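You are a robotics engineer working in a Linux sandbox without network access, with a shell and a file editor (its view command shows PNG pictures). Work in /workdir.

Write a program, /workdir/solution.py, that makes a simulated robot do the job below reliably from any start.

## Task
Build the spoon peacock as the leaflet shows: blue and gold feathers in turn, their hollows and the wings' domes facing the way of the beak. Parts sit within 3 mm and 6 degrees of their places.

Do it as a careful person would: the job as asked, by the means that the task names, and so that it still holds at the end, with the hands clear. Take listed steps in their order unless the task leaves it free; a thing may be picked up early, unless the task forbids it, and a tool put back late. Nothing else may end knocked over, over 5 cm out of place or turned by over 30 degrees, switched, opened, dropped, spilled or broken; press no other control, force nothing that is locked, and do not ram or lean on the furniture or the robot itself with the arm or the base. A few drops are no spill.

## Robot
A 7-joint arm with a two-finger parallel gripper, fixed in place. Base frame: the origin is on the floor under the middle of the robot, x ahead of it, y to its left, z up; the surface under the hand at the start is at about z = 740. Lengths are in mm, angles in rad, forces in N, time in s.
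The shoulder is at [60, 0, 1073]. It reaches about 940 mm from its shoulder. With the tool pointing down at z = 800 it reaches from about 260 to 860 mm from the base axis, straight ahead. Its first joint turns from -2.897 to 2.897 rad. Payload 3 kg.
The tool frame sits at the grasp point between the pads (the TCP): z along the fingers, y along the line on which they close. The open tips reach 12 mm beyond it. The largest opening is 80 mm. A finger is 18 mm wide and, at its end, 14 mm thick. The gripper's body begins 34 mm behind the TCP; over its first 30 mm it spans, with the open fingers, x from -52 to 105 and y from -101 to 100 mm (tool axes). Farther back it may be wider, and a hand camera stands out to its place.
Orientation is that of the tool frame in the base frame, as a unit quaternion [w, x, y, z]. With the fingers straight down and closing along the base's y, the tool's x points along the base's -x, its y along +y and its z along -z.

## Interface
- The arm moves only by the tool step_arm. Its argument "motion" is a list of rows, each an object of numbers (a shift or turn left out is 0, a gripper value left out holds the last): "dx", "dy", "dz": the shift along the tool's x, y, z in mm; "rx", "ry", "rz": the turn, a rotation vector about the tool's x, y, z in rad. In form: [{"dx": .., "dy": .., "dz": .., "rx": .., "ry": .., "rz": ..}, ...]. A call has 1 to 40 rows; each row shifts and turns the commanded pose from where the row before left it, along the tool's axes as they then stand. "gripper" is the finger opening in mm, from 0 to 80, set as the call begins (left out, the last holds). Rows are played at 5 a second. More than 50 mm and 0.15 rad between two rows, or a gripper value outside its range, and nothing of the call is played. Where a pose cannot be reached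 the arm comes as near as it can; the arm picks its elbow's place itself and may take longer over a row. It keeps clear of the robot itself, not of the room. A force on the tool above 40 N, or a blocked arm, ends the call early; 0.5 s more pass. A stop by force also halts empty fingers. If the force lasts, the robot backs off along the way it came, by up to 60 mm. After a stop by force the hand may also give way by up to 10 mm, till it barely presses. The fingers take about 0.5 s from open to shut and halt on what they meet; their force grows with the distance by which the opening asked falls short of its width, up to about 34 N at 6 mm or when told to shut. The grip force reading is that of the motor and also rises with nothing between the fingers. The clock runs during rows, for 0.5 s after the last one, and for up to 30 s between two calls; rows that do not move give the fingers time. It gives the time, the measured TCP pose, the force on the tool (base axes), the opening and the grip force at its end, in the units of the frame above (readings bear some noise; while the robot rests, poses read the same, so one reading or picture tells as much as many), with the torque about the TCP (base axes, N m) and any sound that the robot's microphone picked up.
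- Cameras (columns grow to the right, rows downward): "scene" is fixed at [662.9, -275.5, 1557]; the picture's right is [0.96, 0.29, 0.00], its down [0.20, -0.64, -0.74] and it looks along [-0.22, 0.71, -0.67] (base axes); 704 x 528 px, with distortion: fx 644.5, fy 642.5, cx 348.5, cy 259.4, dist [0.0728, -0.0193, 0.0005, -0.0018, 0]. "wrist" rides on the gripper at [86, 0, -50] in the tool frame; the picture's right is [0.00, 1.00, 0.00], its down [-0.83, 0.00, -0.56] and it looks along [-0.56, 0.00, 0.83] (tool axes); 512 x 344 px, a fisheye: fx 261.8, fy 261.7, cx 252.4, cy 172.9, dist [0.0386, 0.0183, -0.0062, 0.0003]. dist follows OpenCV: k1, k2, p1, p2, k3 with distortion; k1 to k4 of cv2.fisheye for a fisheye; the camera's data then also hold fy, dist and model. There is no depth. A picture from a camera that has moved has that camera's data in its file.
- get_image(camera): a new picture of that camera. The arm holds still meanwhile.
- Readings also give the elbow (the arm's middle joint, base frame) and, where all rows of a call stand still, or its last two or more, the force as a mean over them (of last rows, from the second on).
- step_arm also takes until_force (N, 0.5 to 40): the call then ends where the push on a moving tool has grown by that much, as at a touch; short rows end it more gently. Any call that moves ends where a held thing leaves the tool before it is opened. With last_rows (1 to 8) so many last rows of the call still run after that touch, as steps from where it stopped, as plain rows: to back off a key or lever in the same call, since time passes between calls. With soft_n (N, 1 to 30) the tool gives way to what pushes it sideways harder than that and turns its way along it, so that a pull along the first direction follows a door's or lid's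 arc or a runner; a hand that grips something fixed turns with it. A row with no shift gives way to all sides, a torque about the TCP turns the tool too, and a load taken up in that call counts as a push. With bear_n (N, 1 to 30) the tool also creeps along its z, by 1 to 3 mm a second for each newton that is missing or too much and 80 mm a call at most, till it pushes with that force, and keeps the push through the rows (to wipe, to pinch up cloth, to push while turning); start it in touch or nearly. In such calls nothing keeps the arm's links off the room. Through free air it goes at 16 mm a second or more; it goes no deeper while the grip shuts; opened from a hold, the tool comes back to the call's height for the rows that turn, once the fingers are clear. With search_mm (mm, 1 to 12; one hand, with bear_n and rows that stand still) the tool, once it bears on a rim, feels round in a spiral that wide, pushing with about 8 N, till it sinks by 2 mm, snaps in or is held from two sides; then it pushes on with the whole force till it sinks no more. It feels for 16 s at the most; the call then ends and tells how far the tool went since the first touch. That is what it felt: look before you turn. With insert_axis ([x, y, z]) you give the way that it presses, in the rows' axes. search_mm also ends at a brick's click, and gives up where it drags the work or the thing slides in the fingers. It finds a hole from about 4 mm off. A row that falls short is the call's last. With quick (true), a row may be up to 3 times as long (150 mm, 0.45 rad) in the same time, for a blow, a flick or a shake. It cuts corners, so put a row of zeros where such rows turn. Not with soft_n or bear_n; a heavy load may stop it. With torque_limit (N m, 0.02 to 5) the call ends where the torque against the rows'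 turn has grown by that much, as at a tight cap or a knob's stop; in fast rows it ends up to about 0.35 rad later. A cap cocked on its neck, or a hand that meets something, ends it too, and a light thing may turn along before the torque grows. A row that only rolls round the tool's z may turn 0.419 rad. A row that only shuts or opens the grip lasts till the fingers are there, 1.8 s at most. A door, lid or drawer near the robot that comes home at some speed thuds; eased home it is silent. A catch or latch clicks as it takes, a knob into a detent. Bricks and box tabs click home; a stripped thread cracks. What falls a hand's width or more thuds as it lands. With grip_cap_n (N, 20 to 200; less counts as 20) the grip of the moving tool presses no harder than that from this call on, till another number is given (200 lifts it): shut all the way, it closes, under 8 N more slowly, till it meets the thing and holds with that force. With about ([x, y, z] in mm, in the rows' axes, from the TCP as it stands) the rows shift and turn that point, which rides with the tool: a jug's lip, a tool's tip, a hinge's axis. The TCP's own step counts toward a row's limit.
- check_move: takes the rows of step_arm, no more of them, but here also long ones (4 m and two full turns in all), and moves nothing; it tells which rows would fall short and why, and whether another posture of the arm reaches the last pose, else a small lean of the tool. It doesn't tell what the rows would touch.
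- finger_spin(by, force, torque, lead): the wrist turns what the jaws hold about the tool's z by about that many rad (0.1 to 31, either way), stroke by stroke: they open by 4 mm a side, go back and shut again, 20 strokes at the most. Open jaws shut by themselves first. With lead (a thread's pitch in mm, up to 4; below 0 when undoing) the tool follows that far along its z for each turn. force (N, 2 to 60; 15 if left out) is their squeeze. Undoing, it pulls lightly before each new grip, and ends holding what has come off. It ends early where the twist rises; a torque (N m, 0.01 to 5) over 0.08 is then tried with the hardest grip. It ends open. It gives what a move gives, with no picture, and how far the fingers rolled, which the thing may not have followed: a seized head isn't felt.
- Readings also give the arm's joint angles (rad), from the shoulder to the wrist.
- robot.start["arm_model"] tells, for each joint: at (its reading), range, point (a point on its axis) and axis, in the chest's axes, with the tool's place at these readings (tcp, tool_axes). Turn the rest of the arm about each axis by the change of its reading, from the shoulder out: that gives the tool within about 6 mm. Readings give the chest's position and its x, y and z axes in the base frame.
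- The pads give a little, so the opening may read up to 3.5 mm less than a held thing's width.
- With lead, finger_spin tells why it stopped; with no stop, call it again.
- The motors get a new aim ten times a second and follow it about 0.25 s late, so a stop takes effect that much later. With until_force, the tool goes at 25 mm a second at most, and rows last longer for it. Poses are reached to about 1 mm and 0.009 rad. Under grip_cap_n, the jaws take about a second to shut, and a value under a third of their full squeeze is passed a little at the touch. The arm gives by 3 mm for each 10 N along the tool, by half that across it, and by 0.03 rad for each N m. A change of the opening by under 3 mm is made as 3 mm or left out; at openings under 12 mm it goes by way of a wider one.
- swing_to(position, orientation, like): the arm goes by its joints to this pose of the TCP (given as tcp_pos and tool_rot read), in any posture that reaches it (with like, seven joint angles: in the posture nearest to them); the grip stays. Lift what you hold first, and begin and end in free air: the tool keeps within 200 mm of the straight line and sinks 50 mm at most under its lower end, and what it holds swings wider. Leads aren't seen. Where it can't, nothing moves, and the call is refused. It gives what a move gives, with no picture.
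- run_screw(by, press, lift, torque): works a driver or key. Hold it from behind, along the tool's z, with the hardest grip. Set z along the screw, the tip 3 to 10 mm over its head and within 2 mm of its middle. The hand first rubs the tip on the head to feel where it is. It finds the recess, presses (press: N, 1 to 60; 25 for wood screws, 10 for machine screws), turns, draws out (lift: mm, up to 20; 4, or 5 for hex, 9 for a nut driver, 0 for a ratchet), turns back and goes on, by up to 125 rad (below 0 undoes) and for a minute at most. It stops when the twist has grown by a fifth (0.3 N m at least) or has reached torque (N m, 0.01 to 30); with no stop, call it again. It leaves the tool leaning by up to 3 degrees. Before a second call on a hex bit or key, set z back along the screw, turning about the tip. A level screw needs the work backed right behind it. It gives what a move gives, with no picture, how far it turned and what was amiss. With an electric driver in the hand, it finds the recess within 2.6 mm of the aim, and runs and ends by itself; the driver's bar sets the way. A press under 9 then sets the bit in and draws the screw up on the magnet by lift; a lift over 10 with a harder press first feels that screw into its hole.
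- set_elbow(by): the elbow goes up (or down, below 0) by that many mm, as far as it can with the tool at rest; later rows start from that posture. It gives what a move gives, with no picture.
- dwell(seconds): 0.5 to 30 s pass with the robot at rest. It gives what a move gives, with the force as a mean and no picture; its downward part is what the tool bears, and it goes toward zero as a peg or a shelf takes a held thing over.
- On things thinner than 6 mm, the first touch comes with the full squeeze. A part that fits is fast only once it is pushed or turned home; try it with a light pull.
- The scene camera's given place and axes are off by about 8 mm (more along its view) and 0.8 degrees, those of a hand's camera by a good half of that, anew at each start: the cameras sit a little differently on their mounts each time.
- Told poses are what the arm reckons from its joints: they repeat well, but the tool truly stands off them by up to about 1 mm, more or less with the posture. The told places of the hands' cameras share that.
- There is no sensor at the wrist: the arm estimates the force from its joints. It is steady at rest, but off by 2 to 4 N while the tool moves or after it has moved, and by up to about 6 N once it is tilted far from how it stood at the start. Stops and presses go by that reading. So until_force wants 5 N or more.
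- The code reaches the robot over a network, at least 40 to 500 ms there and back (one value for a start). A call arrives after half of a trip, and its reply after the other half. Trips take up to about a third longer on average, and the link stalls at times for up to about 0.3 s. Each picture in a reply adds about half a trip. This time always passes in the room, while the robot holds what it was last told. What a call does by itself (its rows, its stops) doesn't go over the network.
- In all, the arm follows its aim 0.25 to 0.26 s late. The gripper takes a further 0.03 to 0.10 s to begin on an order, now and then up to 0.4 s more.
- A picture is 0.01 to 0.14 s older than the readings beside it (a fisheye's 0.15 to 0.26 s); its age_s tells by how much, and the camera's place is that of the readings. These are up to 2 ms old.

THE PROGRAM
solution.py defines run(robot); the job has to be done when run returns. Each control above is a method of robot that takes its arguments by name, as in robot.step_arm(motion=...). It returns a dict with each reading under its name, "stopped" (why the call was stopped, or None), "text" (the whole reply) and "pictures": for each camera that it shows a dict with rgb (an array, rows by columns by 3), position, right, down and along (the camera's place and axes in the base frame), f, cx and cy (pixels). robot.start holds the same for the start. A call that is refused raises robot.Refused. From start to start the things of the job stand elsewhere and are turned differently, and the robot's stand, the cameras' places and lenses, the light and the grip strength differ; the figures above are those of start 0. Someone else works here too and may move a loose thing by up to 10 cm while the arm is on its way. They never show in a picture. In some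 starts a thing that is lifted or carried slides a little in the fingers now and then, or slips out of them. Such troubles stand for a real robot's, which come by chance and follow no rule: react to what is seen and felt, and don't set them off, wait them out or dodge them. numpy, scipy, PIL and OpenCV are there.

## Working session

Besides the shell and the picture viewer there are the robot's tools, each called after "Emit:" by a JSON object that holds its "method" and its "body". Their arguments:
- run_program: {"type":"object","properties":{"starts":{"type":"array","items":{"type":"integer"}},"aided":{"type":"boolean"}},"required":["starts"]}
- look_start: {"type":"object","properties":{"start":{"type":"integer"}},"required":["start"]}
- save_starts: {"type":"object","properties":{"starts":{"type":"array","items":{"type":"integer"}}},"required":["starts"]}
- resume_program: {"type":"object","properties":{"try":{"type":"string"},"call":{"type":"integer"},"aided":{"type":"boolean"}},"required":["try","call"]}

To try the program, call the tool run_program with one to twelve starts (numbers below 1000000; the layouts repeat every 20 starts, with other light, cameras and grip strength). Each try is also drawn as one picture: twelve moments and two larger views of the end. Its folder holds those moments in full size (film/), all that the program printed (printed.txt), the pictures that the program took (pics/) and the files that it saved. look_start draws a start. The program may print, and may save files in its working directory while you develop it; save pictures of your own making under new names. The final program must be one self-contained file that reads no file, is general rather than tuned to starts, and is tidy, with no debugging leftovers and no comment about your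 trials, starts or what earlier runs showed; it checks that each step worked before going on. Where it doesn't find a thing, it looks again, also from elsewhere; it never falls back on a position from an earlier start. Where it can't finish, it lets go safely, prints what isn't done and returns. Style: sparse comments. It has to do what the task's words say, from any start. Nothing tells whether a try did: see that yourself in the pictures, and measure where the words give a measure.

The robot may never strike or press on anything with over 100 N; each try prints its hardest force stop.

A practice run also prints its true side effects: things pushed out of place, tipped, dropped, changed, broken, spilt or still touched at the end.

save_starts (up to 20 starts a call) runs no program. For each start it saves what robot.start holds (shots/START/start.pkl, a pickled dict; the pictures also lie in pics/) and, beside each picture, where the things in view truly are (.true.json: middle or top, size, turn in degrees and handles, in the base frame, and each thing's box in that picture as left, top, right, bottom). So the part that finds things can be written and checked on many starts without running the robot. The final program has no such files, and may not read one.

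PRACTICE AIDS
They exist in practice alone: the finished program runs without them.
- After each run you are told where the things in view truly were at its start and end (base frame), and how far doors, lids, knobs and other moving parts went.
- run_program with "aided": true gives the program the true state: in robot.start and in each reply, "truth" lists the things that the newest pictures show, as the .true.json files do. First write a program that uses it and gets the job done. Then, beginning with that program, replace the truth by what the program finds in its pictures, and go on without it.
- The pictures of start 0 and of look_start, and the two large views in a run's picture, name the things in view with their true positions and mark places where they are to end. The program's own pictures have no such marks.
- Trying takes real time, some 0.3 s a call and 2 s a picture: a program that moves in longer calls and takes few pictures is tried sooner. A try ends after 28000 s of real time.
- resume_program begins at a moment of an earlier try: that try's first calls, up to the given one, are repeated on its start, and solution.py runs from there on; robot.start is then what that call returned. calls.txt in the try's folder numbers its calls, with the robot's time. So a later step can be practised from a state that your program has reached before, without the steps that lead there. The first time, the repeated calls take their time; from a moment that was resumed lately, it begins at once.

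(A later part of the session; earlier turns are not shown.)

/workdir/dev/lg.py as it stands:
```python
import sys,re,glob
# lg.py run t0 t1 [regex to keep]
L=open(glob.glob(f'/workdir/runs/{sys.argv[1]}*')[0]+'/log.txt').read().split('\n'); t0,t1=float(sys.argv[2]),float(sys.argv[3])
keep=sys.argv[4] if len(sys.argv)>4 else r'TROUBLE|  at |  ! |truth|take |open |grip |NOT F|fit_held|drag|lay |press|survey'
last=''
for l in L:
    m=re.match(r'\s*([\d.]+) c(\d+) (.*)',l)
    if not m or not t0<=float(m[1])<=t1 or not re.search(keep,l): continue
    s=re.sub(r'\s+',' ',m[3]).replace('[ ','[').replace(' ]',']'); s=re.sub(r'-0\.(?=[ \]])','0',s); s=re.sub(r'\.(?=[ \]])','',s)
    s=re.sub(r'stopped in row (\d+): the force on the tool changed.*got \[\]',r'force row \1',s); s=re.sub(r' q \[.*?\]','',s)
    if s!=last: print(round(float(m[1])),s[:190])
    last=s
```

```bash
cd /workdir; cat src/i_handle.py
```

```text
    # ------------------------------------------------------------ handling

    def righted(self, thing, grip):
        """The pose that the jaws give a part with play: it keeps only its turn about their line."""
        if not isinstance(thing, Part) or not thing.place:
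            return thing.pose
        offset, closing = thing.offset(thing.place), grip.pose[:3, 1]
        offset[3:] = closing * (closing @ offset[3:])
        return thing.place.pose @ thing.pivot @ twist(offset) @ inv(thing.pivot)

    def take(self, thing, grip):
        """Looks from above, looks again from close, and closes the fingers on the thing."""
        arm = self.arm

        def before(distance):
            return self.righted(thing, grip) @ grip.pose @ shift(z=-distance)

        top = max(apply(t.pose, t.shape.corners)[:, 2].max() for t in self.group(thing.stack()[0]))
        if abs(arm.opening - grip.opening) > 2.5:
            arm.grip(grip.opening)
        above = [raised(before(30), max(15, top + 35 - before(30)[2, 3])), raised(before(30), 15)]
        grip.cost += 3  # Should this fail, another grip is preferred.
        arm.reach([*self.usable(above, 8, 0.05), before(45)])
        pictures = [self.eye.look()]
        self.refit(pictures, thing)
        if arm.go(before(30), step=15, until_force=10):
            pictures.append(self.eye.look())
            self.refit(pictures, thing)
            if arm.creep([before(distance) for distance in (10, 0)], tolerance=0.7):
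                if grip.thin:
                    arm.go(raised(arm.aim, -2.2))
                thing.pose = self.righted(thing, grip)
                if arm.seize(thing, grip.width):
                    thing.local = twist(untwist(thing.local @ grip.pose) * (1, 0, 1, 0, 1, 0)) @ inv(grip.pose)
                    return
                arm.grip(grip.opening)
        arm.go(arm.aim @ shift(z=-40), step=15)
        if isinstance(thing, Part):
            self.room.things.remove(thing)
        raise Moved(f"the fingers did not get hold of the {thing.name}")

    def pick(self, part, grip):
        """Takes the part and draws it out of its place; lets go again if the holder does not stay behind."""
        arm, place = self.arm, part.place
        self.take(part, grip)
        start, part.place, part.unsure, part.trust = arm.aim, None, place is None, 0.05
        part.grips.append(Grip(inv(part.local), grip.width, grip.opening))
        part.down = -arm.pose[2, :3]
        way = place.pose[:3, 2] if place else EYE[2, :3]
        lift = place.depth if place else 0
        arm.play([shift(*way * height) @ start for height in [*np.arange(4, lift + 8, 4), lift + 15] + [lift + 26] * 2])
        try:
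            if place:
                self.refit([self.eye.look()], place.owner)
        except Moved:
            arm.go(start, step=4, until_force=10)
            self.let_go(part, place)
            raise

    def let_go(self, part, place):
        self.arm.go(self.arm.pose)
        self.arm.release(part.grips[-1].opening, place.owner)
        if place.depth:
            part.stand(place)
        else:
            part.pose = self.room.settled(part.shape, part.pose, 10)
            part.lie(self.room)
        self.arm.go(self.arm.aim @ shift(z=-45), step=15)

    def lay(self, part, beds):
        goals = [bed.pose @ inv(part.local) for bed in beds]
        index = self.arm.reach([raised(goal, 25) for goal in goals])
        self.arm.go(raised(goals[index], -2), step=5, until_force=8)
        self.let_go(part, beds[index])
        self.room.things.remove(part)

    def rake(self, part):
        arm = self.arm
        pose, move = self.raking(part)
        arm.grip(0)
        arm.travel(pose @ shift(z=-30))
        arm.go(raised(pose, 7), step=10, until_force=10)
        arm.go(raised(pose, -7), step=1.5, until_force=8)
        arm.go(raised(arm.pose, -2.5))
        start = arm.aim
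        arm.go(shift(*move) @ start, step=5, until_force=14)
        part.pose = shift(*(arm.pose - start)[:2, 3]) @ part.pose
        self.room.things.remove(part)
        arm.go(raised(arm.pose, 6), raised(arm.pose, 6) @ shift(z=-30), step=10)

    def fit_held(self, picture, part, swing):
        """Fits the part in the fingers, also as if it had slid downward. Returns how far its tip is from where it was."""
        start, results = part.local, []
        down = unit((part.down - self.arm.pose[2, :3]) * (1, 0, 1))
        for slide in (0, 2, 6, 10, 14, 18):
            part.local = shift(*down * slide) @ start
            spread = (0.7, 0.9, 2.5, 2, 1.5 * swing, 0.9) if slide else (0.4, 0.5, 0.4, 1.2, swing, 0.7)
            pivot = inv(part.local) @ ry(np.degrees(np.arctan2(down[0], down[2])))
            score = self.eye.fit([picture], {part: (spread, pivot)})[0]
            results.append((score - part.trust * np.sign(slide), part.local))
        part.local = max(results, key=lambda result: result[0])[1]
        return np.linalg.norm(apply(part.local, part.tip) - apply(start, part.tip))

    def inspect(self, part):
        """Measures how the part sits in the fingers, with the white leaflet behind it where that is in reach."""
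        arm, sheet = self.arm, self.leaflet.pose
        tip = apply(part.local, part.tip)
        options = []
        for x, height, lean, distance in itertools.product((-130, -60, 0, 60, 130), (70, 130), range(0, 61, 15), (60, 110, 170)):
            tool = sheet @ hand((0, 0, 0), -90, lean)
            sight = tool[:3, :3] @ unit(tip - self.eye.mount[:3, 3])
            spot = apply(sheet, (x, height / np.tan(np.radians(60)), height))
            tool = shift(*(spot - distance * sight - apply(tool, tip))) @ tool
            if sight[2] < -0.15:
                hang = 250 * (1 - (tool @ part.local)[2, 2])
                options.append((distance + hang + abs(x) / 3 + np.linalg.norm((tool - arm.pose)[:3, 3]) / 4, tool))
        poses = [tool for _, tool in sorted(options, key=lambda option: option[0])]
        steps = [shift(*sheet[:3, :3] @ step) for step in ((0, 0, 0), (13, 0, 17), (-13, 0, 32))]
        pose = next((pose for pose in self.usable(poses, 26) if len(list(self.usable(steps @ pose, 15))) == 3), None)
        if pose is not None:
            arm.travel(pose)
        pictures = [self.eye.look()]
        for step in steps[1:] * (pose is not None):
            arm.go(step @ pose)
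            pictures.append(self.eye.look())
        # The print moves from picture to picture and the part does not, so the brightest of them wipes the print out.
        blank = Picture({**pictures[0].lens, "rgb": np.max([p.rgb for p in pictures], axis=0)}, arm.pose, arm.opening)
        if self.fit_held(blank, part, 1.3) > 3:
            self.eye.fit([blank], {part: self.slack(part)})
        if part.tang:
            shape, part.shape = part.shape, part.tang
            self.eye.fit([blank], {part: ((0, 0, 0, 0.3, 1.5, 0), inv(part.local))})
            part.shape = shape
        part.grips[-1].pose, arm.width, part.unsure = inv(part.local), arm.opening, False

    def insert(self, part, place, failures):
        """Brings the part over its place by eye and pushes it in.

        The camera is poor at telling how far off the tip is. The height at which a miss is stopped tells that.
        """
        arm, measured = self.arm, part.local
        sight = unit(apply(measured, part.tip) - self.eye.mount[:3, 3])
        steepness = -sight @ measured[:3, 2]

        def over(height):
            return place.pose @ shift(z=height) @ inv(part.local)

        arm.travel(over(place.depth + 28))
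        pictures = [self.eye.look()]
        self.refit(pictures, place.owner)
        slid = abs(arm.opening - arm.width) > 0.35 or not failures and self.fit_held(pictures[0], part, 0.6) > 4
        part.local, part.unsure = measured, True
        if slid:
            part.trust = 0
            raise Trouble(f"the {part.name} seems to have slid in the fingers")
        if arm.go(over(place.depth + 11), step=5 if part.trust else 2, until_force=10):
            self.refit(pictures + [self.eye.look()], place.owner)
            part.local = shift(*measured[:3, :2] @ ASIDE[part.misses[place.key] % len(ASIDE)]) @ measured
            if arm.creep([over(place.depth + gap) for gap in (5.5, 1.5)], apply(part.local, part.tip)):
                self.push(part, place)
        error = part.offset(place)[2] - place.depth
        if error < max(place.drop + 2.5 - place.depth, -5.5):
            return self.let_go(part, place)
        if part.tang and place is part.seat:
            error = max(error, 0)
        part.local = shift(*error * (sight / steepness if steepness > 0.5 else -measured[:3, 2])) @ measured
        part.trust = 0.12
        part.misses[place.key] += 1
        self.withdraw(part, place)
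        raise Trouble(f"the {part.name} did not go in")

    def push(self, part, place):
        """Pushes the held part in by stages, and watches whether the place gives way."""
        arm, height = self.arm, part.offset(place)[2]
        for stage in range(3):
            entering = height > place.depth - 2.5
            goal = place.depth - 5.5 - place.push / 2 if entering else place.drop - place.push
            arm.go(shift(*place.pose[:3, 2] * (goal - height)) @ arm.aim, step=1.2 if entering else 3,
                   until_force=8 + 2 * place.push)
            try:
                self.refit([self.eye.look()], place.owner, 1.5)
            except Moved:
                self.withdraw(part, place)
                raise
            height = part.offset(place)[2]
            if not place.drop + 1.5 < height < place.depth - 2.5:
                break

    def withdraw(self, part, place):
        rise = max(10, place.depth + 26 - part.offset(place)[2])
        self.arm.go(shift(*place.pose[:3, 2] * rise) @ self.arm.aim, step=6)

    def press(self, part):
        """Takes a part that stands too high in its seat and pushes it home."""
        grip = part.grips[(self.rate_at(part) * self.rate_at(part, part.seat)).argmax()]
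        self.take(part, grip)
        part.grips.append(grip)
        self.push(part, Place(part.seat.owner, part.seat.local, part.seat.depth + 20, part.seat.push + 1))
        self.let_go(part, part.seat)

    def set_plinth(self):
        """Brings the plinth to where the hand has room for all that is left to do. Returns whether it had to."""
        arm, plinth = self.arm, self.plinth
        self.site = plinth.pose
        plan = self.plinth_plan()
        if plan is None:
            self.study(plinth)
            return False
        grip, way = plan
        self.site = way[-1]
        lift = 0 if self.body.rides(plinth) else 7
        self.take(plinth, grip)
        poses = [raised(pose, lift) @ grip.pose for pose in way]
        arm.go(poses[0], step=3)
        there = arm.play(poses[::2 if lift else 1] + poses[-1:] * 2)
        arm.go(raised(arm.aim, -lift), step=2)
        arm.release(grip.opening, None)
        plinth.pose = shift(*plinth.pose[:2, 3], way[0][2, 3]) @ rz(bearing(plinth.pose[:, 0]))
        arm.go(arm.aim @ shift(z=-50))
        self.study(plinth)
        if not there:
            raise Trouble("the plinth did not get to its place")
        return True

    # ------------------------------------------------------------ the steps

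    def park(self, part):
        """Lays a loose part aside if the tail would grow over it."""
        if self.access(part) < 0.3:
            grip, beds = self.parking(part)
            self.pick(part, grip)
            self.lay(part, beds)

    def make_room(self, part, failures):
        """Moves the plinth out of the hand's way or, where that does not help, draws a lying part into the open."""
        if failures % 2 == 0 and self.set_plinth():
            if not part.place:
                self.room.things.remove(part)
        elif part.place:
            raise Trouble(f"no grip suits the {part.name}")
        else:
            self.rake(part)

    def seated(self, part):
        return part in self.room.things and part.place is part.seat and part.offset(part.seat)[2] < 2

    def advance(self, part, failures):
        """Takes the part one place further."""
        if part.place is part.seat:
            self.press(part)
        else:
            if self.arm.held is not part:
                plan = self.plan(part, failures)
                if plan is None or not part.place and failures % 4 == 3:
                    return self.make_room(part, failures)
                part.goal, failures = plan[1], 0
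                self.pick(part, plan[0])
            unsure = part.unsure and part.goal.depth
            if unsure:
                self.inspect(part)
            if unsure or failures:
                part.goal = (self.plan(part, failures) or (None, part.goal))[1]
            if not part.goal.depth:
                return self.lay(part, [part.goal])
            self.insert(part, part.goal, failures)
        if self.study(part) < 0.3:
            self.room.things.remove(part)
            raise Trouble(f"the {part.name} is not where it was put")

    def look_over(self):
        """Looks whether all that can come loose is still in its seat."""
        pictures = self.look_at(apply(self.plinth.pose, (0, 0, 130)), 260, ((-45, 15), (0, 30), (45, 15)))
        self.refit(pictures, self.plinth)
        for part in self.parts:
            if part.kind not in ("fan", "tube") and self.refit(pictures, part) < 0.3 and self.study(part) < 0.3:
                self.room.things.remove(part)
                raise Trouble(f"the {part.name} has left its seat")

    def unload(self):
        """Sets down what the hand holds."""
        arm, part = self.arm, self.arm.held
        beds = self.beds(part) if isinstance(part, Part) else []
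        with suppress(NoWay):
            return self.lay(part, ranked(beds, [self.rate_at(part, bed)[-1] for bed in beds]))
        arm.go(raised(arm.aim, TABLE - 3 - apply(part.pose, part.shape.corners)[:, 2].min()), step=5, until_force=8)
        arm.release(min(arm.opening + 14, 80), None)
        self.room.things.remove(part)
        arm.go(arm.aim @ shift(z=-45), step=15)

    def attempt(self, step, *arguments, ready=False):
        """Runs a step, unless ready only once everything has been found; returns whether it worked."""
        try:
            if not ready:
                self.take_stock()
            step(*arguments)
            return True
        except Trouble as trouble:
            print(trouble)
            self.stale |= isinstance(trouble, Moved)
            return False

    def build(self):
        if not any(self.attempt(self.set_plinth) for _ in range(6)):
            return
        for _ in range(3):
            self.attempt(self.park, self.neck)
            if self.arm.held:
                self.attempt(self.unload, ready=True)
        tries, failures = Counter(), 0
        while max(tries.values(), default=0) < 30 and self.losses < 5:
            part, held = next((p for p in self.parts if not self.seated(p)), None), self.arm.held
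            tries[part] += 1
            if held not in (None, part):
                self.attempt(self.unload, ready=True)
            elif self.stale:
                self.attempt(self.take_stock)
            elif part and not held and np.linalg.norm((self.plinth.pose - self.site)[:2] * (100, 100, 0, 1)) > 30:
                self.attempt(self.set_plinth)
            elif part:
                worked = self.attempt(self.advance, part, failures)
                failures = 0 if worked else 1 if self.arm.held is not held else failures + 1
            elif self.attempt(self.look_over):
                return

    def finish(self):
        """Empties the hand, draws it back and tells what is not done."""
        for _ in range(3):
            if self.arm.held:
                self.attempt(self.unload, ready=True)
        self.attempt(self.arm.travel, rz(bearing(self.finder.centre)) @ hand((430, 0, TABLE + 380), 180), ready=True)
        missing = [part.name for part in self.parts if not self.seated(part)]
        print("Not in place: " + ", ".join(missing) if missing else "The peacock is built.")


def run(robot):
    job = Job(robot)
    try:
        job.build()
    except robot.Refused as refusal:
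        print("a call was refused:", refusal)
    finally:
        job.finish()
```

```bash
cd /workdir/dev; cat dbg.py run1.py run2.py smoke.py smoke2.py
```

```text
import pickle, time, traceback, zlib, builtins
np.set_printoptions(precision=1,suppress=True,linewidth=220)
def rig(robot):
    j=Job(robot); a=j.arm; log=open('log.txt','w'); out=open('shots.pkl','wb'); st=dict(n=0,calls=0,truth=[],t0=time.time())
    pickle.dump(robot.start,out)
    def say(*x): builtins.print(f"{a.reading['time']:6.1f} c{st['calls']}",*x,file=log,flush=True)
    j.say=say; j.st=st
    for name in ('step_arm','get_image','set_elbow','dwell','swing_to'):
        def mk(f,name):
            def g(**k):
                r=f(**k); st['calls']+=1
                if r.get('truth'): st['truth']=r['truth']
                if name=='step_arm':
                    odd=[l for l in r['text'].split('\n') if 'sound' in l or 'heard' in l or 'out of reach' in l]
                    if r['stopped'] or odd: say('   !',r['stopped'],str(odd)[:200],'F',r['force'],'open',r['opening'])
                return r
            return g
        setattr(robot,name,mk(getattr(robot,name),name))
    look=j.eye.look
    def look2():
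        p=look(); p.n=st['n']; st['n']+=1
        pickle.dump(dict(data=p.lens,tool=p.tool,opening=p.opening,truth=st['truth'],mount=j.eye.mount,read={k:v for k,v in a.reading.items() if k!='pictures'},calls=st['calls'],
            things=[(t.name,t.pose,t.rides(a)) for t in j.room.things]),out); out.flush(); return p
    j.eye.look=look2
    fit=j.eye.fit
    def fit2(pictures,slacks,*x,**k):
        b={t:t.local for t in slacks}; r=fit(pictures,slacks,*x,**k)
        if len(pictures)<5 and not st.get('mute'): say('   fit',[getattr(p,'n','c') for p in pictures],*[f'{t.name} {s:.2f} {untwist(inv(b[t])@t.local)}' for t,s in zip(slacks,r)])
        return r
    j.eye.fit=fit2
    push=j.push
    def push2(part,place):
        refit=j.refit
        def refit2(*x,**k):
            r=refit(*x,**k); say('     at',part.offset(place),'F',place.pose[:3,:3].T@a.force); return r
        j.refit=refit2
        try: return push(part,place)
        finally: del j.refit
    j.push=push2
    def truth(t):
        c=apply(t.pose,(t.shape.corners.min(0)+t.shape.corners.max(0))/2); T=[x for x in st['truth'] if t.name in x['name']]
        if not T: return ''
        x=min(T,key=lambda x:np.linalg.norm(c-x['centre'])); return f"truth {apply(inv(j.plinth.pose),x['centre'])} off {t.pose[:3,:3].T@(x['centre']-c)} tilt {x['tilt']} vs {np.degrees(np.arccos(t.pose[2,2].clip(-1,1))):.1f}"
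    j.truth=truth
    def wrap(o,name,after=None):
        f=getattr(o,name)
        def g(*x,**k):
            say(name,*[getattr(v,'name','') for v in x]); r=f(*x,**k)
            if after: after(r,*x)
            return r
        setattr(o,name,g)
    def state(p): return dict(parts=[(q.name,getattr(q.parent,'name',None),q.local) for q in j.parts])
    wrap(j,'survey'); wrap(j,'calibrate'); wrap(j,'find',lambda r,t,*x:say('  ',untwist(t.pose),truth(t)))
    wrap(j,'lay'); wrap(j,'press'); wrap(j,'withdraw'); wrap(j,'rake',lambda r,t:say('   raked to',t.pose[:3,3])); wrap(j,'unload'); wrap(j,'look_over')
    seize=a.seize
    def seize2(t,w):
        r=seize(t,w)
        if not r: say('   open',a.opening,'not',w)
        return r
    a.seize=seize2
    wrap(j,'set_plinth',lambda r:say('  ',untwist(j.plinth.pose)))
    wrap(j,'plan',lambda r,p,*x:say('   grip',p.grips.index(r[0]),'to',getattr(r[1].owner,'name',None),untwist(r[1].local)) if r else say('   grip none'))
    wrap(j,'take',lambda r,t,g:say('   open',a.opening,'err',untwist(t.local@g.pose),'q',np.array(a.reading['joint angles']),'F',a.force))
    wrap(j,'inspect',lambda r,p:say('  ',truth(p),'open',a.opening,'vs grip',untwist(p.local@st['grip'].pose)))
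    creep=a.creep
    def creep2(goals,point=(0,0,0),**k):
        go=a.go; tr=[]
        def go2(g,**kk):
            r=go(g,**kk); G=goals[min(len(tr),len(goals)-1)]; tr.append(G[:3,:3].T@(apply(G,point)-apply(a.pose,point))); return r
        a.go=go2
        try: r=creep(goals,point,**k)
        finally: del a.go
        say('   creep',*tr); return r
    a.creep=creep2
    def muted(name):
        f=getattr(j,name)
        def g(*x):
            st['mute']=1
            try: r=f(*x)
            finally: st['mute']=0
            say('   ',name,np.round(r,2)); return r
        setattr(j,name,g)
    muted('study'); muted('fit_held')
    fl=j.find_lying
    def fl2(p,spot):
        st['mute']=1; n=st['n']
        try: r=fl(p,spot)
        finally: st['mute']=0
        keep=p.pose; p.pose=r[1]; say('   lying',n,spot,round(r[0],2),r[1][2,:3],truth(p)); p.pose=keep; return r
    j.find_lying=fl2
    travel=a.travel
    def travel2(goal):
        try: travel(goal)
        except Trouble as e:
            pickle.dump(dict(goal=goal,aim=a.aim,read={k:v for k,v in a.reading.items() if k!='pictures'},mount=j.eye.mount,things=[(t.name,t.pose,t.rides(a)) for t in j.room.things]),open(f"route{st['calls']}.pkl",'wb')); raise
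        e=untwist(inv(a.aim)@a.pose)
        if np.linalg.norm(e[:3])>1.2: say('   drift',e)
    a.travel=travel2
    attempt=j.attempt
    def attempt2(step,*x,**k):
        def step2(*x):
            try: step(*x)
            except Trouble as e: say('TROUBLE',type(e).__name__,e,[f.name for f in traceback.extract_tb(e.__traceback__) if f.name not in('g','step2')],a.pose[:3,3]); raise
        return attempt(step2,*x,**k)
    j.attempt=attempt2
    take=j.take
    def take2(t,g): st['grip']=g; return take(t,g)
    j.take=take2
    wrap(j,'insert',lambda r,p,pl,m:say('  ',untwist(inv(pl.pose)@p.pose),'q',np.array(a.reading['joint angles']),'F',a.force))
    wrap(j,'study',lambda r,t:say('  ',t.offset(t.place) if getattr(t,'place',None) else '',truth(t)))
    seen=Counter()
    def quiet(*x):
        t=' '.join(map(str,x)); seen[t]+=1
        if seen[t]==1 and len(seen)<7 or t.startswith(('Not in','The pea','seated','Trace')): builtins.print(t[-330:])
    globals()['print']=quiet
    return j
def guarded(j,f):
    try: f()
    except Exception as e:
        j.say(traceback.format_exc()); print('Trace',traceback.format_exc()[-300:])
    print('seated',sum(j.seated(p) for p in j.parts),'real',round(time.time()-j.st['t0']),'pictures',j.st['n'])
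def run(robot):
    j=rig(robot)
    guarded(j,lambda:(j.build(),j.finish()))
def inject(j, robot, chance):
    """Practice only: opens the fingers on the way, to try the recovery."""
    a=j.arm; rnd=np.random.default_rng(int(robot.start['pictures']['scene']['rgb'].sum())+SEED); st=dict(left=1e9,moving=False,n=Counter())
    pick=j.pick
    def pick2(p,g):
        st['left']=rnd.uniform(30,450) if rnd.uniform()<chance.get(p.kind,0.3)*0.4**st['n'][p] else 1e9
        return pick(p,g)
    j.pick=pick2
    travel=a.travel
    def travel2(g):
        st['moving']=True
        try: travel(g)
        finally: st['moving']=False
    a.travel=travel2
    play=a.play
    def play2(poses,**o):
        if st['moving'] and isinstance(a.held,Part) and st['left']<1e8:
            P=np.array([a.aim]+list(poses))[:,:3,3]; d=np.cumsum(np.linalg.norm(np.diff(P,axis=0),axis=1)); k=int(np.searchsorted(d,st['left']))
            st['left']-=d[-1]
            if k<len(poses):
                st['left']=1e9; st['n'][a.held]+=1
                if k: play(poses[:k])
                j.say('DROP',a.held.name,a.pose[:3,3],'rel',apply(inv(j.plinth.pose),a.pose[:3,3]))
                play([poses[k]]*2,gripper=float(min(80,a.opening+10))); a.grip(0)
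                return False
        return play(poses,**o)
    a.play=play2
    attempt=j.attempt; fails=Counter()
    def attempt2(step,*x,**k):
        r=attempt(step,*x,**k)
        p=next((p for p in j.parts if not j.seated(p)),None)
        fails[p]+=not r
        if p and (j.losses>=3 or fails[p]>=12) and p.kind in('feather','wing') and a.held is None and p.place is not p.seat and j.site is not None:
            j.say('GIVE UP',p.name); builtins.print('gave up',p.name); j.losses=0
            if p in j.room.things: j.room.things.remove(p)
            p.stand(p.seat); p.shape=Shape([box(1,1,(0,2))]); j.room.things.append(p)
        return r
    j.attempt=attempt2
SEED=1
def run(robot):
    j=rig(robot); inject(j,robot,dict(fan=.3,feather=.22,tube=.3,body=.35,wing=.35,neck=.35,crest=.4))
    guarded(j,lambda:(j.build(),j.finish()))
"""Runs the built solution.py with its logging rig on the kinematic stand-in (perfect eye)."""
import sys,os,runpy,time
sys.path.insert(0,'/workdir/dev'); os.chdir('/workdir/dev')
import sim
os.makedirs('/tmp/smoke',exist_ok=True); os.chdir('/tmp/smoke')
import types
m=types.ModuleType('sol'); exec(compile(open('/workdir/solution.py').read(),'solution.py','exec'),m.__dict__)
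for k in ('Job','Trouble','Chain'): setattr(sim,k,getattr(m,k))
j=sim.make(int(sys.argv[1]) if len(sys.argv)>1 else 19); rb=j.rb
rb.get_image=rb.dwell=rb.swing_to=None; rb.Refused=KeyError
look=j.eye.look
def look2(): p=look(); p.tool=j.arm.pose; p.opening=0; return p
j.eye.look=look2
m.Job=lambda robot:j
m.run(rb); print(*j.row); print(open('log.txt').read()[-300:] if os.path.exists('log.txt') else '')
"""Runs the real finding code on recorded pictures."""
from shots import *
r=Run('027_start43'); j=restore(r,len(r.shots)-1); P=[r.pic(k) for k in range(len(r.shots))]
j.look_at=lambda *x:P[-3:]; j.stale=True; j.survey=lambda:P[:7]
j.take_stock(); print('found',untwist(j.neck.pose))
j.room.things.remove(j.neck); j.take_stock(); print('again',untwist(j.neck.pose))
f=j.parts[3]; j.room.things.remove(f); f.rest_on(None); f.pose=raised(j.neck.pose,200); f.place=None; j.study=lambda p:0
for k in range(2): print(j.attempt(j.take_stock),j.losses,len(f.searched))
```

```bash
cd /workdir/dev; cat sim.py simdrop.py shots.py all.sh; cat ../build.py
```

```text
"""Offline kinematic stand-in: perfect eye, min-norm arm."""
from t9 import *
import traceback, collections
class Fake:
    def __init__(s):
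        s.start=start; s.chain=Chain(start); s.q=np.array(start['joint angles']); s.open=80.; s.t=0.; s.width=0; s.calls=0
        s.cmd=s.chain.forward(s.q[None])[0][0]; s.short=0; s.gap=(99,''); s.job=None
    def read(s,text=''):
        P=s.cmd; x,y,z,w=Rotation.from_matrix(P[:3,:3]).as_quat()
        return {'time':s.t,'tcp_pos':P[:3,3].tolist(),'tool_rot':[w,x,y,z],'force':[0,0,0],'opening':s.open,'joint angles':s.q.tolist(),'stopped':None,'text':text}
    def step_arm(s,motion,gripper=None,until_force=None):
        s.calls+=1; s.t+=0.8+0.2*len(motion); assert 1<=len(motion)<=40
        if gripper is not None: assert 0<=gripper<=80; s.open=max(gripper,s.width if gripper==0 else 0)
        a=s.job.arm; cloud=s.job.room.cloud(a.carried()); load=a.load()
        for r in motion:
            d=np.array([r[k] for k in ('dx','dy','dz')]); w=np.array([r[k] for k in ('rx','ry','rz')])
            assert np.linalg.norm(d)<=50 and np.linalg.norm(w)<=0.15,(d,w)
            goal=s.cmd@shift(*d)@turn(w); L=line(s.cmd,goal,10,3); q=s.chain.follow(s.q,np.array(L+[goal]*4))
            if q is None or np.linalg.norm((s.chain.forward(q[-1:])[0][0]-goal)[:3,3])>3:
                s.short+=1; s.log('SHORT',s.q); return s.read('out of reach')
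            s.q,s.cmd=q[-1],goal
            if s.watch:
                g=s.job.room.clearance([goal],s.open,cloud,s.chain.balls(q[-1:]),load)[0]
                if g<s.gap[0]: s.gap=(g,s.doing)
        return s.read()
    def set_elbow(s,by):
        s.calls+=1; s.t+=1; s.q=s.chain.solve(s.cmd[None],s.q)[0][0]; return s.read()
def make(n,verbose=False):
    w=world(n); rb=Fake(); rb.start=dict(start,**{k:v for k,v in rb.read().items()}); j=Job(rb); rb.job=j; rb.watch=False; rb.doing=''; j.rb=rb
    j.row=[]; rb.log=lambda *x:(j.row.append(x[0]),verbose and print(*x))
    j.true={}; j.looks=0
    def look(): j.looks+=1; p=R(); p.rgb=start['pictures']['wrist']['rgb']; p.lens=start['pictures']['wrist']; return p
    j.eye.look=look; j.eye.score=lambda *x:0.9; j.eye.fit=lambda P,sl,*a,**k:[0.9]*len(sl)
    def survey():
        j.surveys+=1; j.sweep(((520,-24,(-45,-15,15,45)),(700,-10,(-32,0,32))))
        if j.plinth not in j.room.things:
            for t,u in zip((j.block,j.rack,j.plinth,j.leaflet),(w.block,w.rack,w.plinth,w.leaflet)): t.pose=u.pose; j.room.things+=j.group(t)
            j.neck.pose=w.neck.pose; j.calibrate()
            j.room.stakes=[c for b in (j.block,j.rack,j.plinth) for c in apply(b.pose,b.shape.corners[:8])]+list(apply(j.leaflet.pose,[(-210,0,0),(210,0,0)]))
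        return []
    j.survey=survey
    def find(part,pictures):
        part.pose=j.true.pop(part,part.pose); j.look_at(apply(part.pose,part.shape.middle),200,((0,-30),(50,-10),(-50,-10))); part.lie(j.room); j.room.things.append(part)
    j.find=find
    take=j.take
    def take2(t,g):
        rb.width=g.width-.5; rb.doing=t.name; j.row.append(t.name.split()[-1][:2]+(str(t.grips.index(g)) if hasattr(t,'grips') else '')); take(t,g)
    j.take=take2
    travel=j.arm.travel
    def travel2(g):
        rb.watch=True
        try: travel(g)
        finally: rb.watch=False
    j.arm.travel=travel2
    rake=j.rake
    def rake2(p): j.row.append('RAKE'); rb.width=0; rake(p); p.pose=j.room.settled(p.shape,p.pose,20)
    j.rake=rake2
    lg=j.let_go
    def let_go(p,pl):
        if pl is not p.seat: j.row[-1]+='>'+(pl.owner.name[0] if pl.owner else 'T')
        lg(p,pl)
    j.let_go=let_go
    attempt=j.attempt
    def attempt2(step,*x,**k):
        def step2(*x):
            try: step(*x)
            except Trouble as e:
                j.row.append('!'+str(e)[:22]+'@'+[f.name for f in traceback.extract_tb(e.__traceback__) if f.name not in('g','step2','travel','travel2','find','__init__')][-1]+'!'); raise
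        return attempt(step2,*x,**k)
    j.attempt=attempt2
    return j
if __name__=='__main__':
    import io,contextlib
    for n in map(int,sys.argv[1:]):
        j=make(n); t0=time.time()
        with contextlib.redirect_stdout(io.StringIO()): j.build(); j.finish()
        P=j.plinth.pose
        print(n,'seated',sum(j.seated(p) for p in j.parts),f'r{np.hypot(*P[:2,3]):.0f} mv{np.linalg.norm((P-W[n]["plinth"])[:2,3]):.0f} t{j.rb.t:.0f} c{j.rb.calls} p{j.looks} cpu{time.time()-t0:.0f} gap {j.rb.gap[0]:.1f} {j.rb.gap[1]} |',*j.row,flush=True)
from sim import *
import io,contextlib
def trial(n,kind,seed):
    rnd=np.random.default_rng(seed); j=make(n); w=world(n)
    if n not in cache:
        with contextlib.redirect_stdout(io.StringIO()): j.attempt(j.set_plinth); j.attempt(j.park,j.neck); j.take_stock()
        cache[n]=(j.plinth.pose,j.neck.pose)
    j=make(n); j.survey(); j.plinth.pose,j.neck.pose=cache[n]; j.neck.lie(j.room); j.room.things.append(j.neck); j.stale=False; j.eye.doubt=0; j.order_feathers()
    part=rnd.choice([p for p in j.parts if p.kind==kind])
    for p in j.parts[:j.parts.index(part)]: p.stand(p.seat)
    a,b=part.pose[:2,3],part.seat.pose[:2,3]; j.room.things.remove(part); cloud=cKDTree(j.room.cloud()); part.rest_on(None)
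    while True:
        spot=a+(b-a)*rnd.uniform()+rnd.normal(size=2)*55
        pose=shift(*spot,760)@rz(rnd.uniform(0,360))@RESTS[kind][rnd.integers(len(RESTS[kind]))]@shift(*-part.shape.middle)
        pose=j.room.settled(part.shape,pose,36); pts=apply(pose,part.shape.skin)
        if cloud.query(pts+(0,0,8))[0].min()>5 and j.room.outside(spot)<40 and (apply(inv(j.leaflet.pose),pts)[:,1].max()<0): break
    part.pose=pose; j.row.clear(); failures=0
    with contextlib.redirect_stdout(io.StringIO()):
        for k in range(12):
            if j.seated(part): break
            held=j.arm.held; worked=j.attempt(j.advance,part,failures); failures=0 if worked else 1 if j.arm.held is not held else failures+1
    row=[x for k,x in enumerate(j.row) if not k or x!=j.row[k-1]]
    return j,part,pose,row
cache={}
if __name__=='__main__':
  for n in map(int,sys.argv[3:]):
    for kind in sys.argv[1].split(','):
        seed=n*100+int(sys.argv[2]); j,part,pose,row=trial(n,kind,seed+len(kind))
        c=apply(pose,part.shape.middle)
        print(n,kind[:2],'ok ' if j.seated(part) else 'BAD',apply(inv(j.plinth.pose),c).round().astype(int),*row[:9],flush=True)
from fake import *
import glob
class Run:
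    def __init__(s,n):
        d=glob.glob(f'/workdir/runs/{n}*')[0]; f=open(d+'/shots.pkl','rb'); s.start=pickle.load(f); s.shots=[]
        while True:
            try: s.shots.append(pickle.load(f))
            except EOFError: break
        s.room,s.arm,s.eye=setup(s.start)
    def pic(s,k):
        p=s.shots[k]; P=Picture(p['data'],p['tool'],p['opening']); P.n=k; return P
    def scene(s,k):
        p=s.shots[k]; s.arm.reading=p['read']; s.eye.mount=p['mount']; s.room.things[:]=[]
        for n,P,held in p['things']:
            t=Thing(n,S[n.split()[-1]],None,P)
            if held: t.rest_on(s.arm); s.held=t
            s.room.things.append(t)
    def get(s,n,at=None):
        at=s.arm.pose[:3,3] if at is None else at
        return min([t for t in s.room.things if n in t.name],key=lambda t:np.linalg.norm(apply(t.pose,t.shape.corners.mean(0))-at))
def crop(eye,p,things,centre,half=45,k=4,gain=1.3):
    im=draw(eye,p,things,k,gain); u,v=(p.project(apply(inv(p.tool@eye.mount),centre))*k).astype(int)
    im=cv2.copyMakeBorder(im,*[half*k*2]*4,cv2.BORDER_CONSTANT); u+=half*k*2; v+=half*k*2
    return im[v-half*k:v+half*k,u-half*k:u+half*k]
def comp(r,k,n=3):
    d=dict(r.shots[k]['data']); d['rgb']=np.max([r.shots[k+i]['data']['rgb'] for i in range(n)],axis=0); return Picture(d,r.shots[k]['tool'],r.shots[k]['opening'])
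def restore(r,k):
    """Job with the things as they were believed to be at picture k."""
    rb=R(); rb.start=r.start; j=Job(rb); p=r.shots[k]; j.arm.reading=p['read']; j.arm.aim=j.arm.pose; j.eye.mount=p['mount']; j.eye.doubt=0
    pool=[j.block,j.rack,j.plinth,j.leaflet]+list(j.parts)
    for n,P,held in p['things']:
        t=next(t for t in pool if t.name==n); pool.remove(t); t.parent=None; t.local=P; j.room.things.append(t)
        if held: t.rest_on(j.arm); j.arm.held=t
    j.room.stakes=[c for b in (j.block,j.rack,j.plinth) for c in apply(b.pose,b.shape.corners[:8])]+list(apply(j.leaflet.pose,[(-210,0,0),(210,0,0)]))
    for t in j.parts:
        if t.parent is None and t.place is not None and t in j.room.things:
            for pl in [q.seat for q in j.parts if q.kind==t.kind]+j.slots+[t.place]:
                if np.linalg.norm((pl.pose-t.pose)[:3,3])<5 and pl.pose[:3,0]@t.pose[:3,0]>0: t.place=pl; t.rest_on(pl.owner); t.rest=t.local; break
    return j
def plan_view(j,path='/workdir/v/a.png',extra=(),scale=1.0):
    """Top view of the believed world."""
    pts=[apply(t.pose,t.shape.skin) for t in j.room.things]; allp=np.vstack(pts); lo=allp.min(0)-40; hi=allp.max(0)+40
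    im=np.full((int((hi[0]-lo[0])*scale),int((hi[1]-lo[1])*scale),3),255,np.uint8)
    for P,c in [(p,None) for p in pts]+[(np.atleast_2d(e),(0,0,255)) for e in extra]:
        for p in P[np.argsort(P[:,2])]:
            h=np.clip((p[2]-740)/200,0,1); cv2.circle(im,(int((hi[1]-p[1])*scale),int((hi[0]-p[0])*scale)),1,c or (int(200*(1-h)),int(150*h+40),int(255*h*.5)),-1)
    cv2.imwrite(path,im); return im
cd /workdir; python build.py; cd dev; export OMP_NUM_THREADS=1 OPENBLAS_NUM_THREADS=1
(timeout 560 python $1 0 2 4 6 8 10 12 14 16 18 >a.txt 2>&1 & timeout 560 python $1 1 3 5 7 9 11 13 15 17 19 > b.txt 2>&1; wait); cat a.txt b.txt
import glob,sys
core=''.join(open(f).read() for f in sorted(glob.glob('/workdir/src/*.py')))
open('/workdir/dev/core.py','w').write(core)
if len(sys.argv)>1:
    extra=''.join('\n\n'+open(f).read() for f in sys.argv[1:] if f!='final')
    open('/workdir/solution.py','w').write(core+extra)
```

```bash
cd /workdir/dev; cat pinches.py | head -30; python pinches.py 028 2>&1 | cut -c1-200 | head -90
```

```text
"""Lists the takes of lying parts."""
from shots import *
import re,sys
for d in sorted(glob.glob(f'/workdir/runs/{sys.argv[1]}_*')):
    name=d.split('/')[-1]; L=[re.sub(r'\s+',' ',l).strip() for l in open(d+'/log.txt')]; r=None
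    for i,l in enumerate(L):
        m=re.match(r'([\d.]+) c(\d+) take (.*)',l)
        if not m or m[3]=='plinth': continue
        r=r or Run(name); c=int(m[2]); end=next((k for k in range(i+1,len(L)) if re.search(r' open [\d.]+ (not|err)|TROUBLE',L[k])),None)
        if end is None: continue
        c1=int(re.match(r'[\d.]+ c(\d+)',L[end])[1]); ks=[k for k,s in enumerate(r.shots) if c<s['calls']<=c1]
        if not ks: continue
        r.scene(ks[-1]); t=r.get(m[3],apply(r.arm.pose,(0,0,30)))
        if abs(t.pose[2,2])>0.8 or (t.name=='neck' and len(sys.argv)<3): continue
        G=inv(t.pose)@r.arm.pose@shift(z=30); tip=apply(G,(0,0,10))
        T=[x for x in r.shots[ks[-1]]['truth'] if t.name in x['name'] and 'block' not in x['name']]; cen=apply(t.pose,(t.shape.corners.min(0)+t.shape.corners.max(0))/2)
        x=min(T,key=lambda x:np.linalg.norm(cen-x['centre'])) if T else None
        stop=[q for q in L[i:end] if ' ! ' in q]; nxt=next((q for q in L[end+1:] if re.search('TROUBLE|take ',q)),'')
        print(name[-2:],int(float(m[1])),ks[-1],t.name.split()[-1][:4],'up',t.pose[2,:3].round(1),f"lean{np.degrees(np.arccos(-r.arm.pose[2,2])):.0f} z{tip[2]:.0f}",'off',(t.pose[:3,:3].T@(x['centre']-cen)).round(1) if x else '',re.search(r'open [\d.]+( not [\d.]{4})?|TROUBLE.{30}',L[end])[0],'STOP' if stop else '','->',re.sub(r'.* c\d+ (TROUBLE \w+ the )?','',nxt).split('[')[0][-28:])
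42 576 98 feat up [ 0. -1.  0.] lean38 z69 off [-0.3 -0.3 -0. ] open 4.6  -> oWay no clear way was found 
43 516 83 feat up [-0.  1. -0.] lean0 z74 off [-0.9  0.4 -0.1] open 4.1 STOP ->  slipped out of the fingers 
43 574 91 feat up [-0.  1. -0.] lean0 z74 off [-0.5  0.3  0.5] TROUBLE Moved the fingers did not get STOP -> take blue feather
43 663 106 feat up [-0.  1. -0.] lean0 z74 off [-0.4  0.4  0.5] open 4.8  -> take blue feather
43 722 111 feat up [-0.  1. -0.] lean46 z69 off [-0.7  0.4  0.1] open 4.4  -> blue feather did not go in 
43 958 150 feat up [-0.1  1.  -0.2] lean47 z69 off [-0.   1.2 -0.1] open 4.6  -> take blue feather
46 353 59 feat up [-0.  -1.   0.1] lean38 z68 off [-0.  -0.3 -0.5] open 4.3  ->  slipped out of the fingers 
46 409 67 feat up [-0.  1. -0.] lean25 z81 off [ 0.2  0.1 -0.3] open 4.3  -> take gold feather
46 463 72 feat up [-0.  1.  0.] lean46 z69 off [ 0.   0.5 -1.2] open 4.3  ->  slipped out of the fingers 
46 497 77 feat up [ 0.  1. -0.] lean38 z68 off [ 0.   0.4 -1.7] open 4.3  -> gold feather did not go in 
46 814 127 feat up [ 0. -1. -0.] lean1 z74 off [-0.3 -4.2  0.2] open 4.7  ->  slipped out of the fingers 
46 868 135 feat up [-0.  -1.  -0.2] lean0 z74 off [-0.1  0.7 -0.3] open 4.3  -> take blue feather
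46 923 140 feat up [-0. -1.  0.] lean46 z69 off [ 0.   0.1 -0.5] open 4.3  ->  slipped out of the fingers 
46 974 148 feat up [0. 1. 0.] lean38 z68 off [ 0.5  0.6 -1.4] open 4.3  -> her is not where it was put 
46 1126 171 feat up [-0. -1.  0.] lean38 z68 off [ 0.4 -0.3 -1. ] open 4.3  -> take blue feather
46 1504 234 feat up [ 0. -1. -0.] lean1 z74 off [-0.5 -4.4 -0.5] open 0.0 not 5.92  -> et hold of the blue feather 
46 1605 249 feat up [ 0.  1. -0.] lean1 z74 off [-0.6 -0.8  0. ] open 0.0 not 5.92  -> et hold of the blue feather 
46 1699 264 feat up [ 0. -1. -0.] lean1 z74 off [-0.2 -4.5  0.2] open 0.0 not 5.92  -> et hold of the blue feather 
46 1853 285 feat up [ 0.  -0.9  0.3] lean0 z74 off [-0.1 -4.  -1. ] open 4.7  -> take blue feather
46 1903 290 feat up [0. 1. 0.] lean46 z69 off [-0.4  0.4 -1.2] open 4.3  -> to have slid in the fingers 
46 2220 345 feat up [-0. -1.  0.] lean1 z108 off [ 0.1 -1.5 20.7] open 0.0 not 28.3  -> et hold of the blue feather 
46 2350 363 feat up [-0.  1. -0.] lean38 z81 off [0.3 0.1 1.2] open 4.3  -> take blue feather
46 2418 368 feat up [ 0.  1. -0.] lean38 z68 off [ 0.1  0.3 -0.9] open 4.3  ->  slipped out of the fingers 
46 2695 415 wing up [-0.1  1.   0.1] lean26 z20 off [-0.7 -0.1 -0.4] open 6.5  -> take wing
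46 2746 420 wing up [0.1 1.  0.1] lean47 z44 off [ 0.1 -0.3 -0.5] open 34.2  -> wing did not go in 
46 2877 436 wing up [-0. -1. -0.] lean46 z44 off [-93.1 -40.7 205.4] TROUBLE Moved the wing is not where i  -> take wing
46 2967 454 wing up [-0. -1. -0.] lean46 z44 off [-71.7 -40.5 203.1] open 1.8 not 36.5 STOP -> id not get hold of the wing 
46 3227 492 wing up [-0. -1. -0.] lean46 z43 off [-154.5  -36.3   58.9] open 26.6 not 33.8 STOP -> id not get hold of the wing 
46 3334 510 wing up [-0. -1. -0.] lean46 z44 off [-165.7  -39.    47.1] open 0.0 not 36.5  -> id not get hold of the wing 
46 3439 527 wing up [0.  1.  0.1] lean3 z49 off [162.9  29.5  72.5] TROUBLE Moved the wing is not where i  -> take wing
46 3612 554 wing up [0.  1.  0.1] lean46 z44 off [117.   36.4  20.6] open 0.0 not 36.6  -> id not get hold of the wing 
46 3718 572 wing up [ 0. -1. -0.] lean46 z44 off [-110.3  -42.5  -15.3] open 0.0 not 33.8 STOP -> id not get hold of the wing 
46 3822 590 wing up [0.  1.  0.1] lean46 z44 off [83.4 39.9 14.7] open 0.0 not 36.6  -> id not get hold of the wing 
46 4024 620 wing up [0.  1.  0.1] lean46 z44 off [149.7  28.7 115. ] TROUBLE Moved the wing is not where i  -> take wing
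47 574 85 feat up [ 0.  -1.   0.1] lean2 z109 off [-0.7 -0.3 -0.5] open 25.8  ->  slipped out of the fingers 
49 380 69 feat up [-0.1 -1.  -0.2] lean25 z66 off [ 0.4  0.2 -0.4] open 5.1  -> plinth is not where it was 
49 623 99 feat up [ 0. -1.  0.] lean46 z104 off [-0.1  1.1 -0.5] open 26.2  -> take gold feather
49 974 166 feat up [ 0. -1.  0.] lean38 z68 off [-0.7  0.6 -0.1] open 4.6  -> blue feather did not go in 
49 1196 208 tube up [-0.1 -1.  -0. ] lean6 z27 off [0.1 0.5 0.5] open 10.9  -> take tube
49 1239 216 tube up [ 0. -1. -0.] lean2 z27 off [ 0.  -0.1  0.3] open 10.9  -> take tube
49 1663 299 cres up [-0. -1.  0.] lean0 z46 off [-0.  -0.1  0.8] open 25.6  ->  slipped out of the fingers 
49 1713 310 cres up [-0.  -1.   0.3] lean38 z41 off [ 0.1  4.  -0.8] open 25.6  ->  slipped out of the fingers 
49 1799 324 cres up [ 0. -1.  0.] lean0 z46 off [-0.5  0.8  0.8] open 25.6  -> 
55 544 92 feat up [0. 1. 0.] lean25 z102 off [-0.  -5.4 -0.1] open 26.2  ->  slipped out of the fingers 
55 768 119 feat up [-0.2 -0.9 -0.3] lean47 z102 off [ 0.2 -4.6 -0.8] open 26.2  ->  slipped out of the fingers 
55 1200 203 feat up [ 0.  1. -0.] lean1 z74 off [-0.3  0.2 -2.4] open 4.6  -> take gold feather
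55 1265 208 feat up [-0.  1. -0.] lean38 z68 off [-0.3 -0.  -1.9] open 4.6  -> gold feather did not go in 
55 1430 228 feat up [-0.  1. -0.] lean38 z67 off [-0.2  0.1 -1.2] open 4.6  -> to have slid in the fingers 
55 1568 246 feat up [ 0.  1. -0.] lean38 z68 off [ 0.3 -0.4 -1.5] open 4.6  -> take gold feather
55 1704 268 feat up [-0. -1.  0.] lean46 z104 off [ 0.5 -0.  -1. ] open 26.6  -> take blue feather
55 1978 317 feat up [ 0. -1.  0.] lean0 z74 off [0.2 0.1 0.4] open 4.9  -> take blue feather
55 2016 322 feat up [ 0. -1. -0.] lean46 z69 off [ 0.5  1.  -0.1] open 4.6  -> take tube
55 2133 344 tube up [ 0.1 -1.  -0. ] lean8 z27 off [-0.2 -0.2  0.6] open 11.0  -> take tube
55 2318 374 tube up [ 0.1 -1.  -0. ] lean8 z27 off [ 0.4 -0.1  0.5] open 11.0  ->  slipped out of the fingers 
55 2365 382 tube up [ 0.1 -1.   0. ] lean8 z27 off [ 0.1 -0.2  0.5] open 11.0  -> take body
56 699 126 feat up [ 0.1 -1.  -0.3] lean38 z67 off [ 0.1 -0.6  0.4] open 4.6  -> take blue feather
56 757 131 feat up [ 0. -1.  0.] lean46 z69 off [ 0.4 -0.5 -0.3] open 4.2  -> take blue feather
57 303 62 feat up [-0.  1. -0.] lean0 z109 off [-0.3  0.3  1.8] open 0.0 not 28.3  -> et hold of the gold feather 
57 380 77 feat up [-0.  1. -0.] lean0 z110 off [-0.6  0.4  1.6] open 0.0 not 28.3  -> et hold of the gold feather 
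57 486 95 feat up [-0.  1. -0.] lean0 z109 off [0.5 0.5 1. ] open 0.0 not 28.3 STOP -> et hold of the gold feather 
57 561 110 feat up [-0.  1. -0.] lean1 z109 off [0.2 0.3 1.5] open 0.0 not 28.3  -> et hold of the gold feather 
57 638 125 feat up [-0.  1. -0.] lean1 z109 off [-0.2  0.4  1.4] open 0.0 not 28.3  -> et hold of the gold feather 
57 757 143 feat up [-0.  1. -0.] lean0 z74 off [0.1 0.1 0.5] open 4.8  ->  slipped out of the fingers 
57 806 151 feat up [-0.  1.  0.] lean38 z68 off [ 0.2  0.6 -0.5] open 4.3  -> gold feather did not go in 
57 875 165 feat up [ 0.  1. -0.] lean46 z114 off [-1.5  0.5  1.2] open 0.0 not 28.1 STOP -> et hold of the gold feather 
57 954 180 feat up [ 0.  1. -0.] lean46 z114 off [-0.   0.5  1. ] open 26.0  -> take gold feather
57 997 185 feat up [ 0.  1. -0.] lean38 z68 off [-0.2  0.3 -0.8] open 4.5  -> take gold feather
57 1342 243 feat up [ 0.2 -0.9 -0.3] lean39 z101 off [-0.8 -0.3  0.7] open 26.3  -> take gold feather
57 1391 248 feat up [ 0. -1.  0.] lean38 z68 off [ 0.9 -0.4 -0. ] open 4.8  -> take gold feather
57 1757 324 tube up [-0.1 -1.  -0. ] lean5 z27 off [ 0.3 -0.2 -0.2] open 10.8  ->  slipped out of the fingers 
57 1806 331 tube up [-0.1 -1.  -0. ] lean38 z21 off [ 10.7  -0.9 -80.5] TROUBLE Moved the tube is not where i  -> take tube
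57 1957 361 tube up [ 0.1 -1.  -0. ] lean26 z35 off [ 0.6 -0.1 -0.8] open 10.8  -> take tube
57 1993 366 tube up [-0.1 -1.  -0. ] lean38 z21 off [ 0.6 -0.2  0.2] open 10.8  -> take tube
57 2053 374 tube up [ 0.1 -1.   0. ] lean38 z21 off [-0.6 -0.2  0.6] open 10.9  ->  slipped out of the fingers 
57 2090 382 tube up [-0.1 -1.   0. ] lean39 z20 off [ 0.4 -0.3 -0.5] open 10.8  -> take tube
57 2155 390 tube up [-0.1 -1.  -0. ] lean38 z21 off [-0.  -0.2  0.4] open 10.9  -> take body
57 2360 435 wing up [-0. -1. -0.] lean38 z19 off [ 0.5 -0.4  0.8] open 6.9  -> take wing
57 2403 440 wing up [ 0. -1. -0.] lean46 z43 off [ 0.9 -0.7  0.2] open 27.3 not 36.5  -> id not get hold of the wing 
57 2479 455 wing up [-0. -1. -0.] lean46 z7 off [ 0.7 -0.5  0.5] open 6.9  ->  slipped out of the fingers 
57 2523 463 wing up [-0. -1. -0.] lean46 z44 off [ 0.3 -0.6  1. ] open 27.4 not 33.8  -> id not get hold of the wing 
57 2879 541 wing up [-0. -1. -0.] lean46 z44 off [-0.1 -0.7  0.7] open 0.0 not 33.8  -> id not get hold of the wing 
57 2966 559 wing up [-0. -1. -0.] lean38 z42 off [-0.2 -0.7  0.3] open 0.0 not 33.8 STOP -> id not get hold of the wing 
57 3267 618 wing up [-0. -1.  0.] lean46 z44 off [0.1 0.1 0.4] open 0.0 not 36.5  -> id not get hold of the wing 
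57 3392 641 wing up [-0. -1.  0.] lean46 z44 off [ 0.4  0.2 -0. ] open 0.0 not 33.8  -> id not get hold of the wing 
```

```bash
cd /workdir/dev; python lg.py 028_start43 510 600 'take|creep| ! |open|TROUBLE' | cut -c1-220; grep -h ' ! ' ../runs/028_*/log.txt | grep -v 'until\|push' | sed 's/  */ /g' | cut -c1-170 | awk '{ $1="";$2=""; print}' | sed 's/[0-9.-]\+/N/g' | sort | uniq -c | sort -rn | head -20
```

```text
517 take blue feather 
538  creep [0 -0.4 -0.3] [1.9 -0.2 1.5] [1.9 -0.4 1.5] [0.3 0.5 0.6]
539  ! stopped in row 1: the force on the tool passed its limit at 40 N (the readings are from after the stop); the commanded pose is now the measured one [] F [-0.5, 0.0, -0.7] open 4.1
540  open 4.1 err [1.4 0 0.5 0 0.3 0] F [-0.5 0 -0.7]
547 TROUBLE Slipped the blue feather slipped out of the fingers ['advance', 'lay', 'reach', 'travel2', 'travel2', 'travel', 'play2', 'grip', 'play2', 'play'] [450.6 430.6 853.1]
574 take blue feather 
595  ! force row 2 F [-0.8, 0.2, -0.8] open 19.0
597  creep [0.5 0 0.3] [1.4 -0.2 1.8] [1.6 0 1.8] [1.7 -0.1 1.9] [-1.6 0.5 -1.3]
598 TROUBLE Moved the fingers did not get hold of the blue feather ['advance', 'pick2', 'pick', 'take2', 'take'] [514.4 473.7 792.1]
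     53   ! stopped in row N: the force on the tool changed by as much as was asked; the commanded pose now lies on the row's line, as far along as the tool got [] F [N
     23   ! None ['heard: thud'] F [N, N, N] open N
     14   ! stopped in row N: the force on the tool changed by as much as was asked; the commanded pose now lies on the row's line, as far along as the tool got [] F [
     13   ! stopped in row N: the held thing left the tool; the commanded pose is now the measured one [] F [N, N, N] open N
      9   ! None ['out of reach, approached as far as the arm can: row N (row N: the arm is stretched; short by N mm and N rad)'] F [N, N, N] open N
      8   ! stopped in row N: the held thing left the tool; the commanded pose is now the measured one ['heard: thud'] F [N, N, N] open N
      8   ! stopped in row N: the force on the tool passed its limit at N N (the readings are from after the stop); the commanded pose is now the measured one [] F [N
      8   ! stopped in row N: the force on the tool changed by as much as was asked; the commanded pose now lies on the row's line, as far along as the tool got [] F
      5   ! None ['heard: thud, thud'] F [N, N, N] open N
      4   ! None ['heard: thud, thud, thud'] F [N, N, N] open N
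      1   ! stopped in row N: the held thing left the tool; the commanded pose is now the measured one ['heard: thud, thud'] F [N, N, N] open N
      1   ! None ['out of reach, approached as far as the arm can: row N (row N: the arm is stretched; short by N mm and N rad)', 'heard: thud, thud, thud, thud']
```

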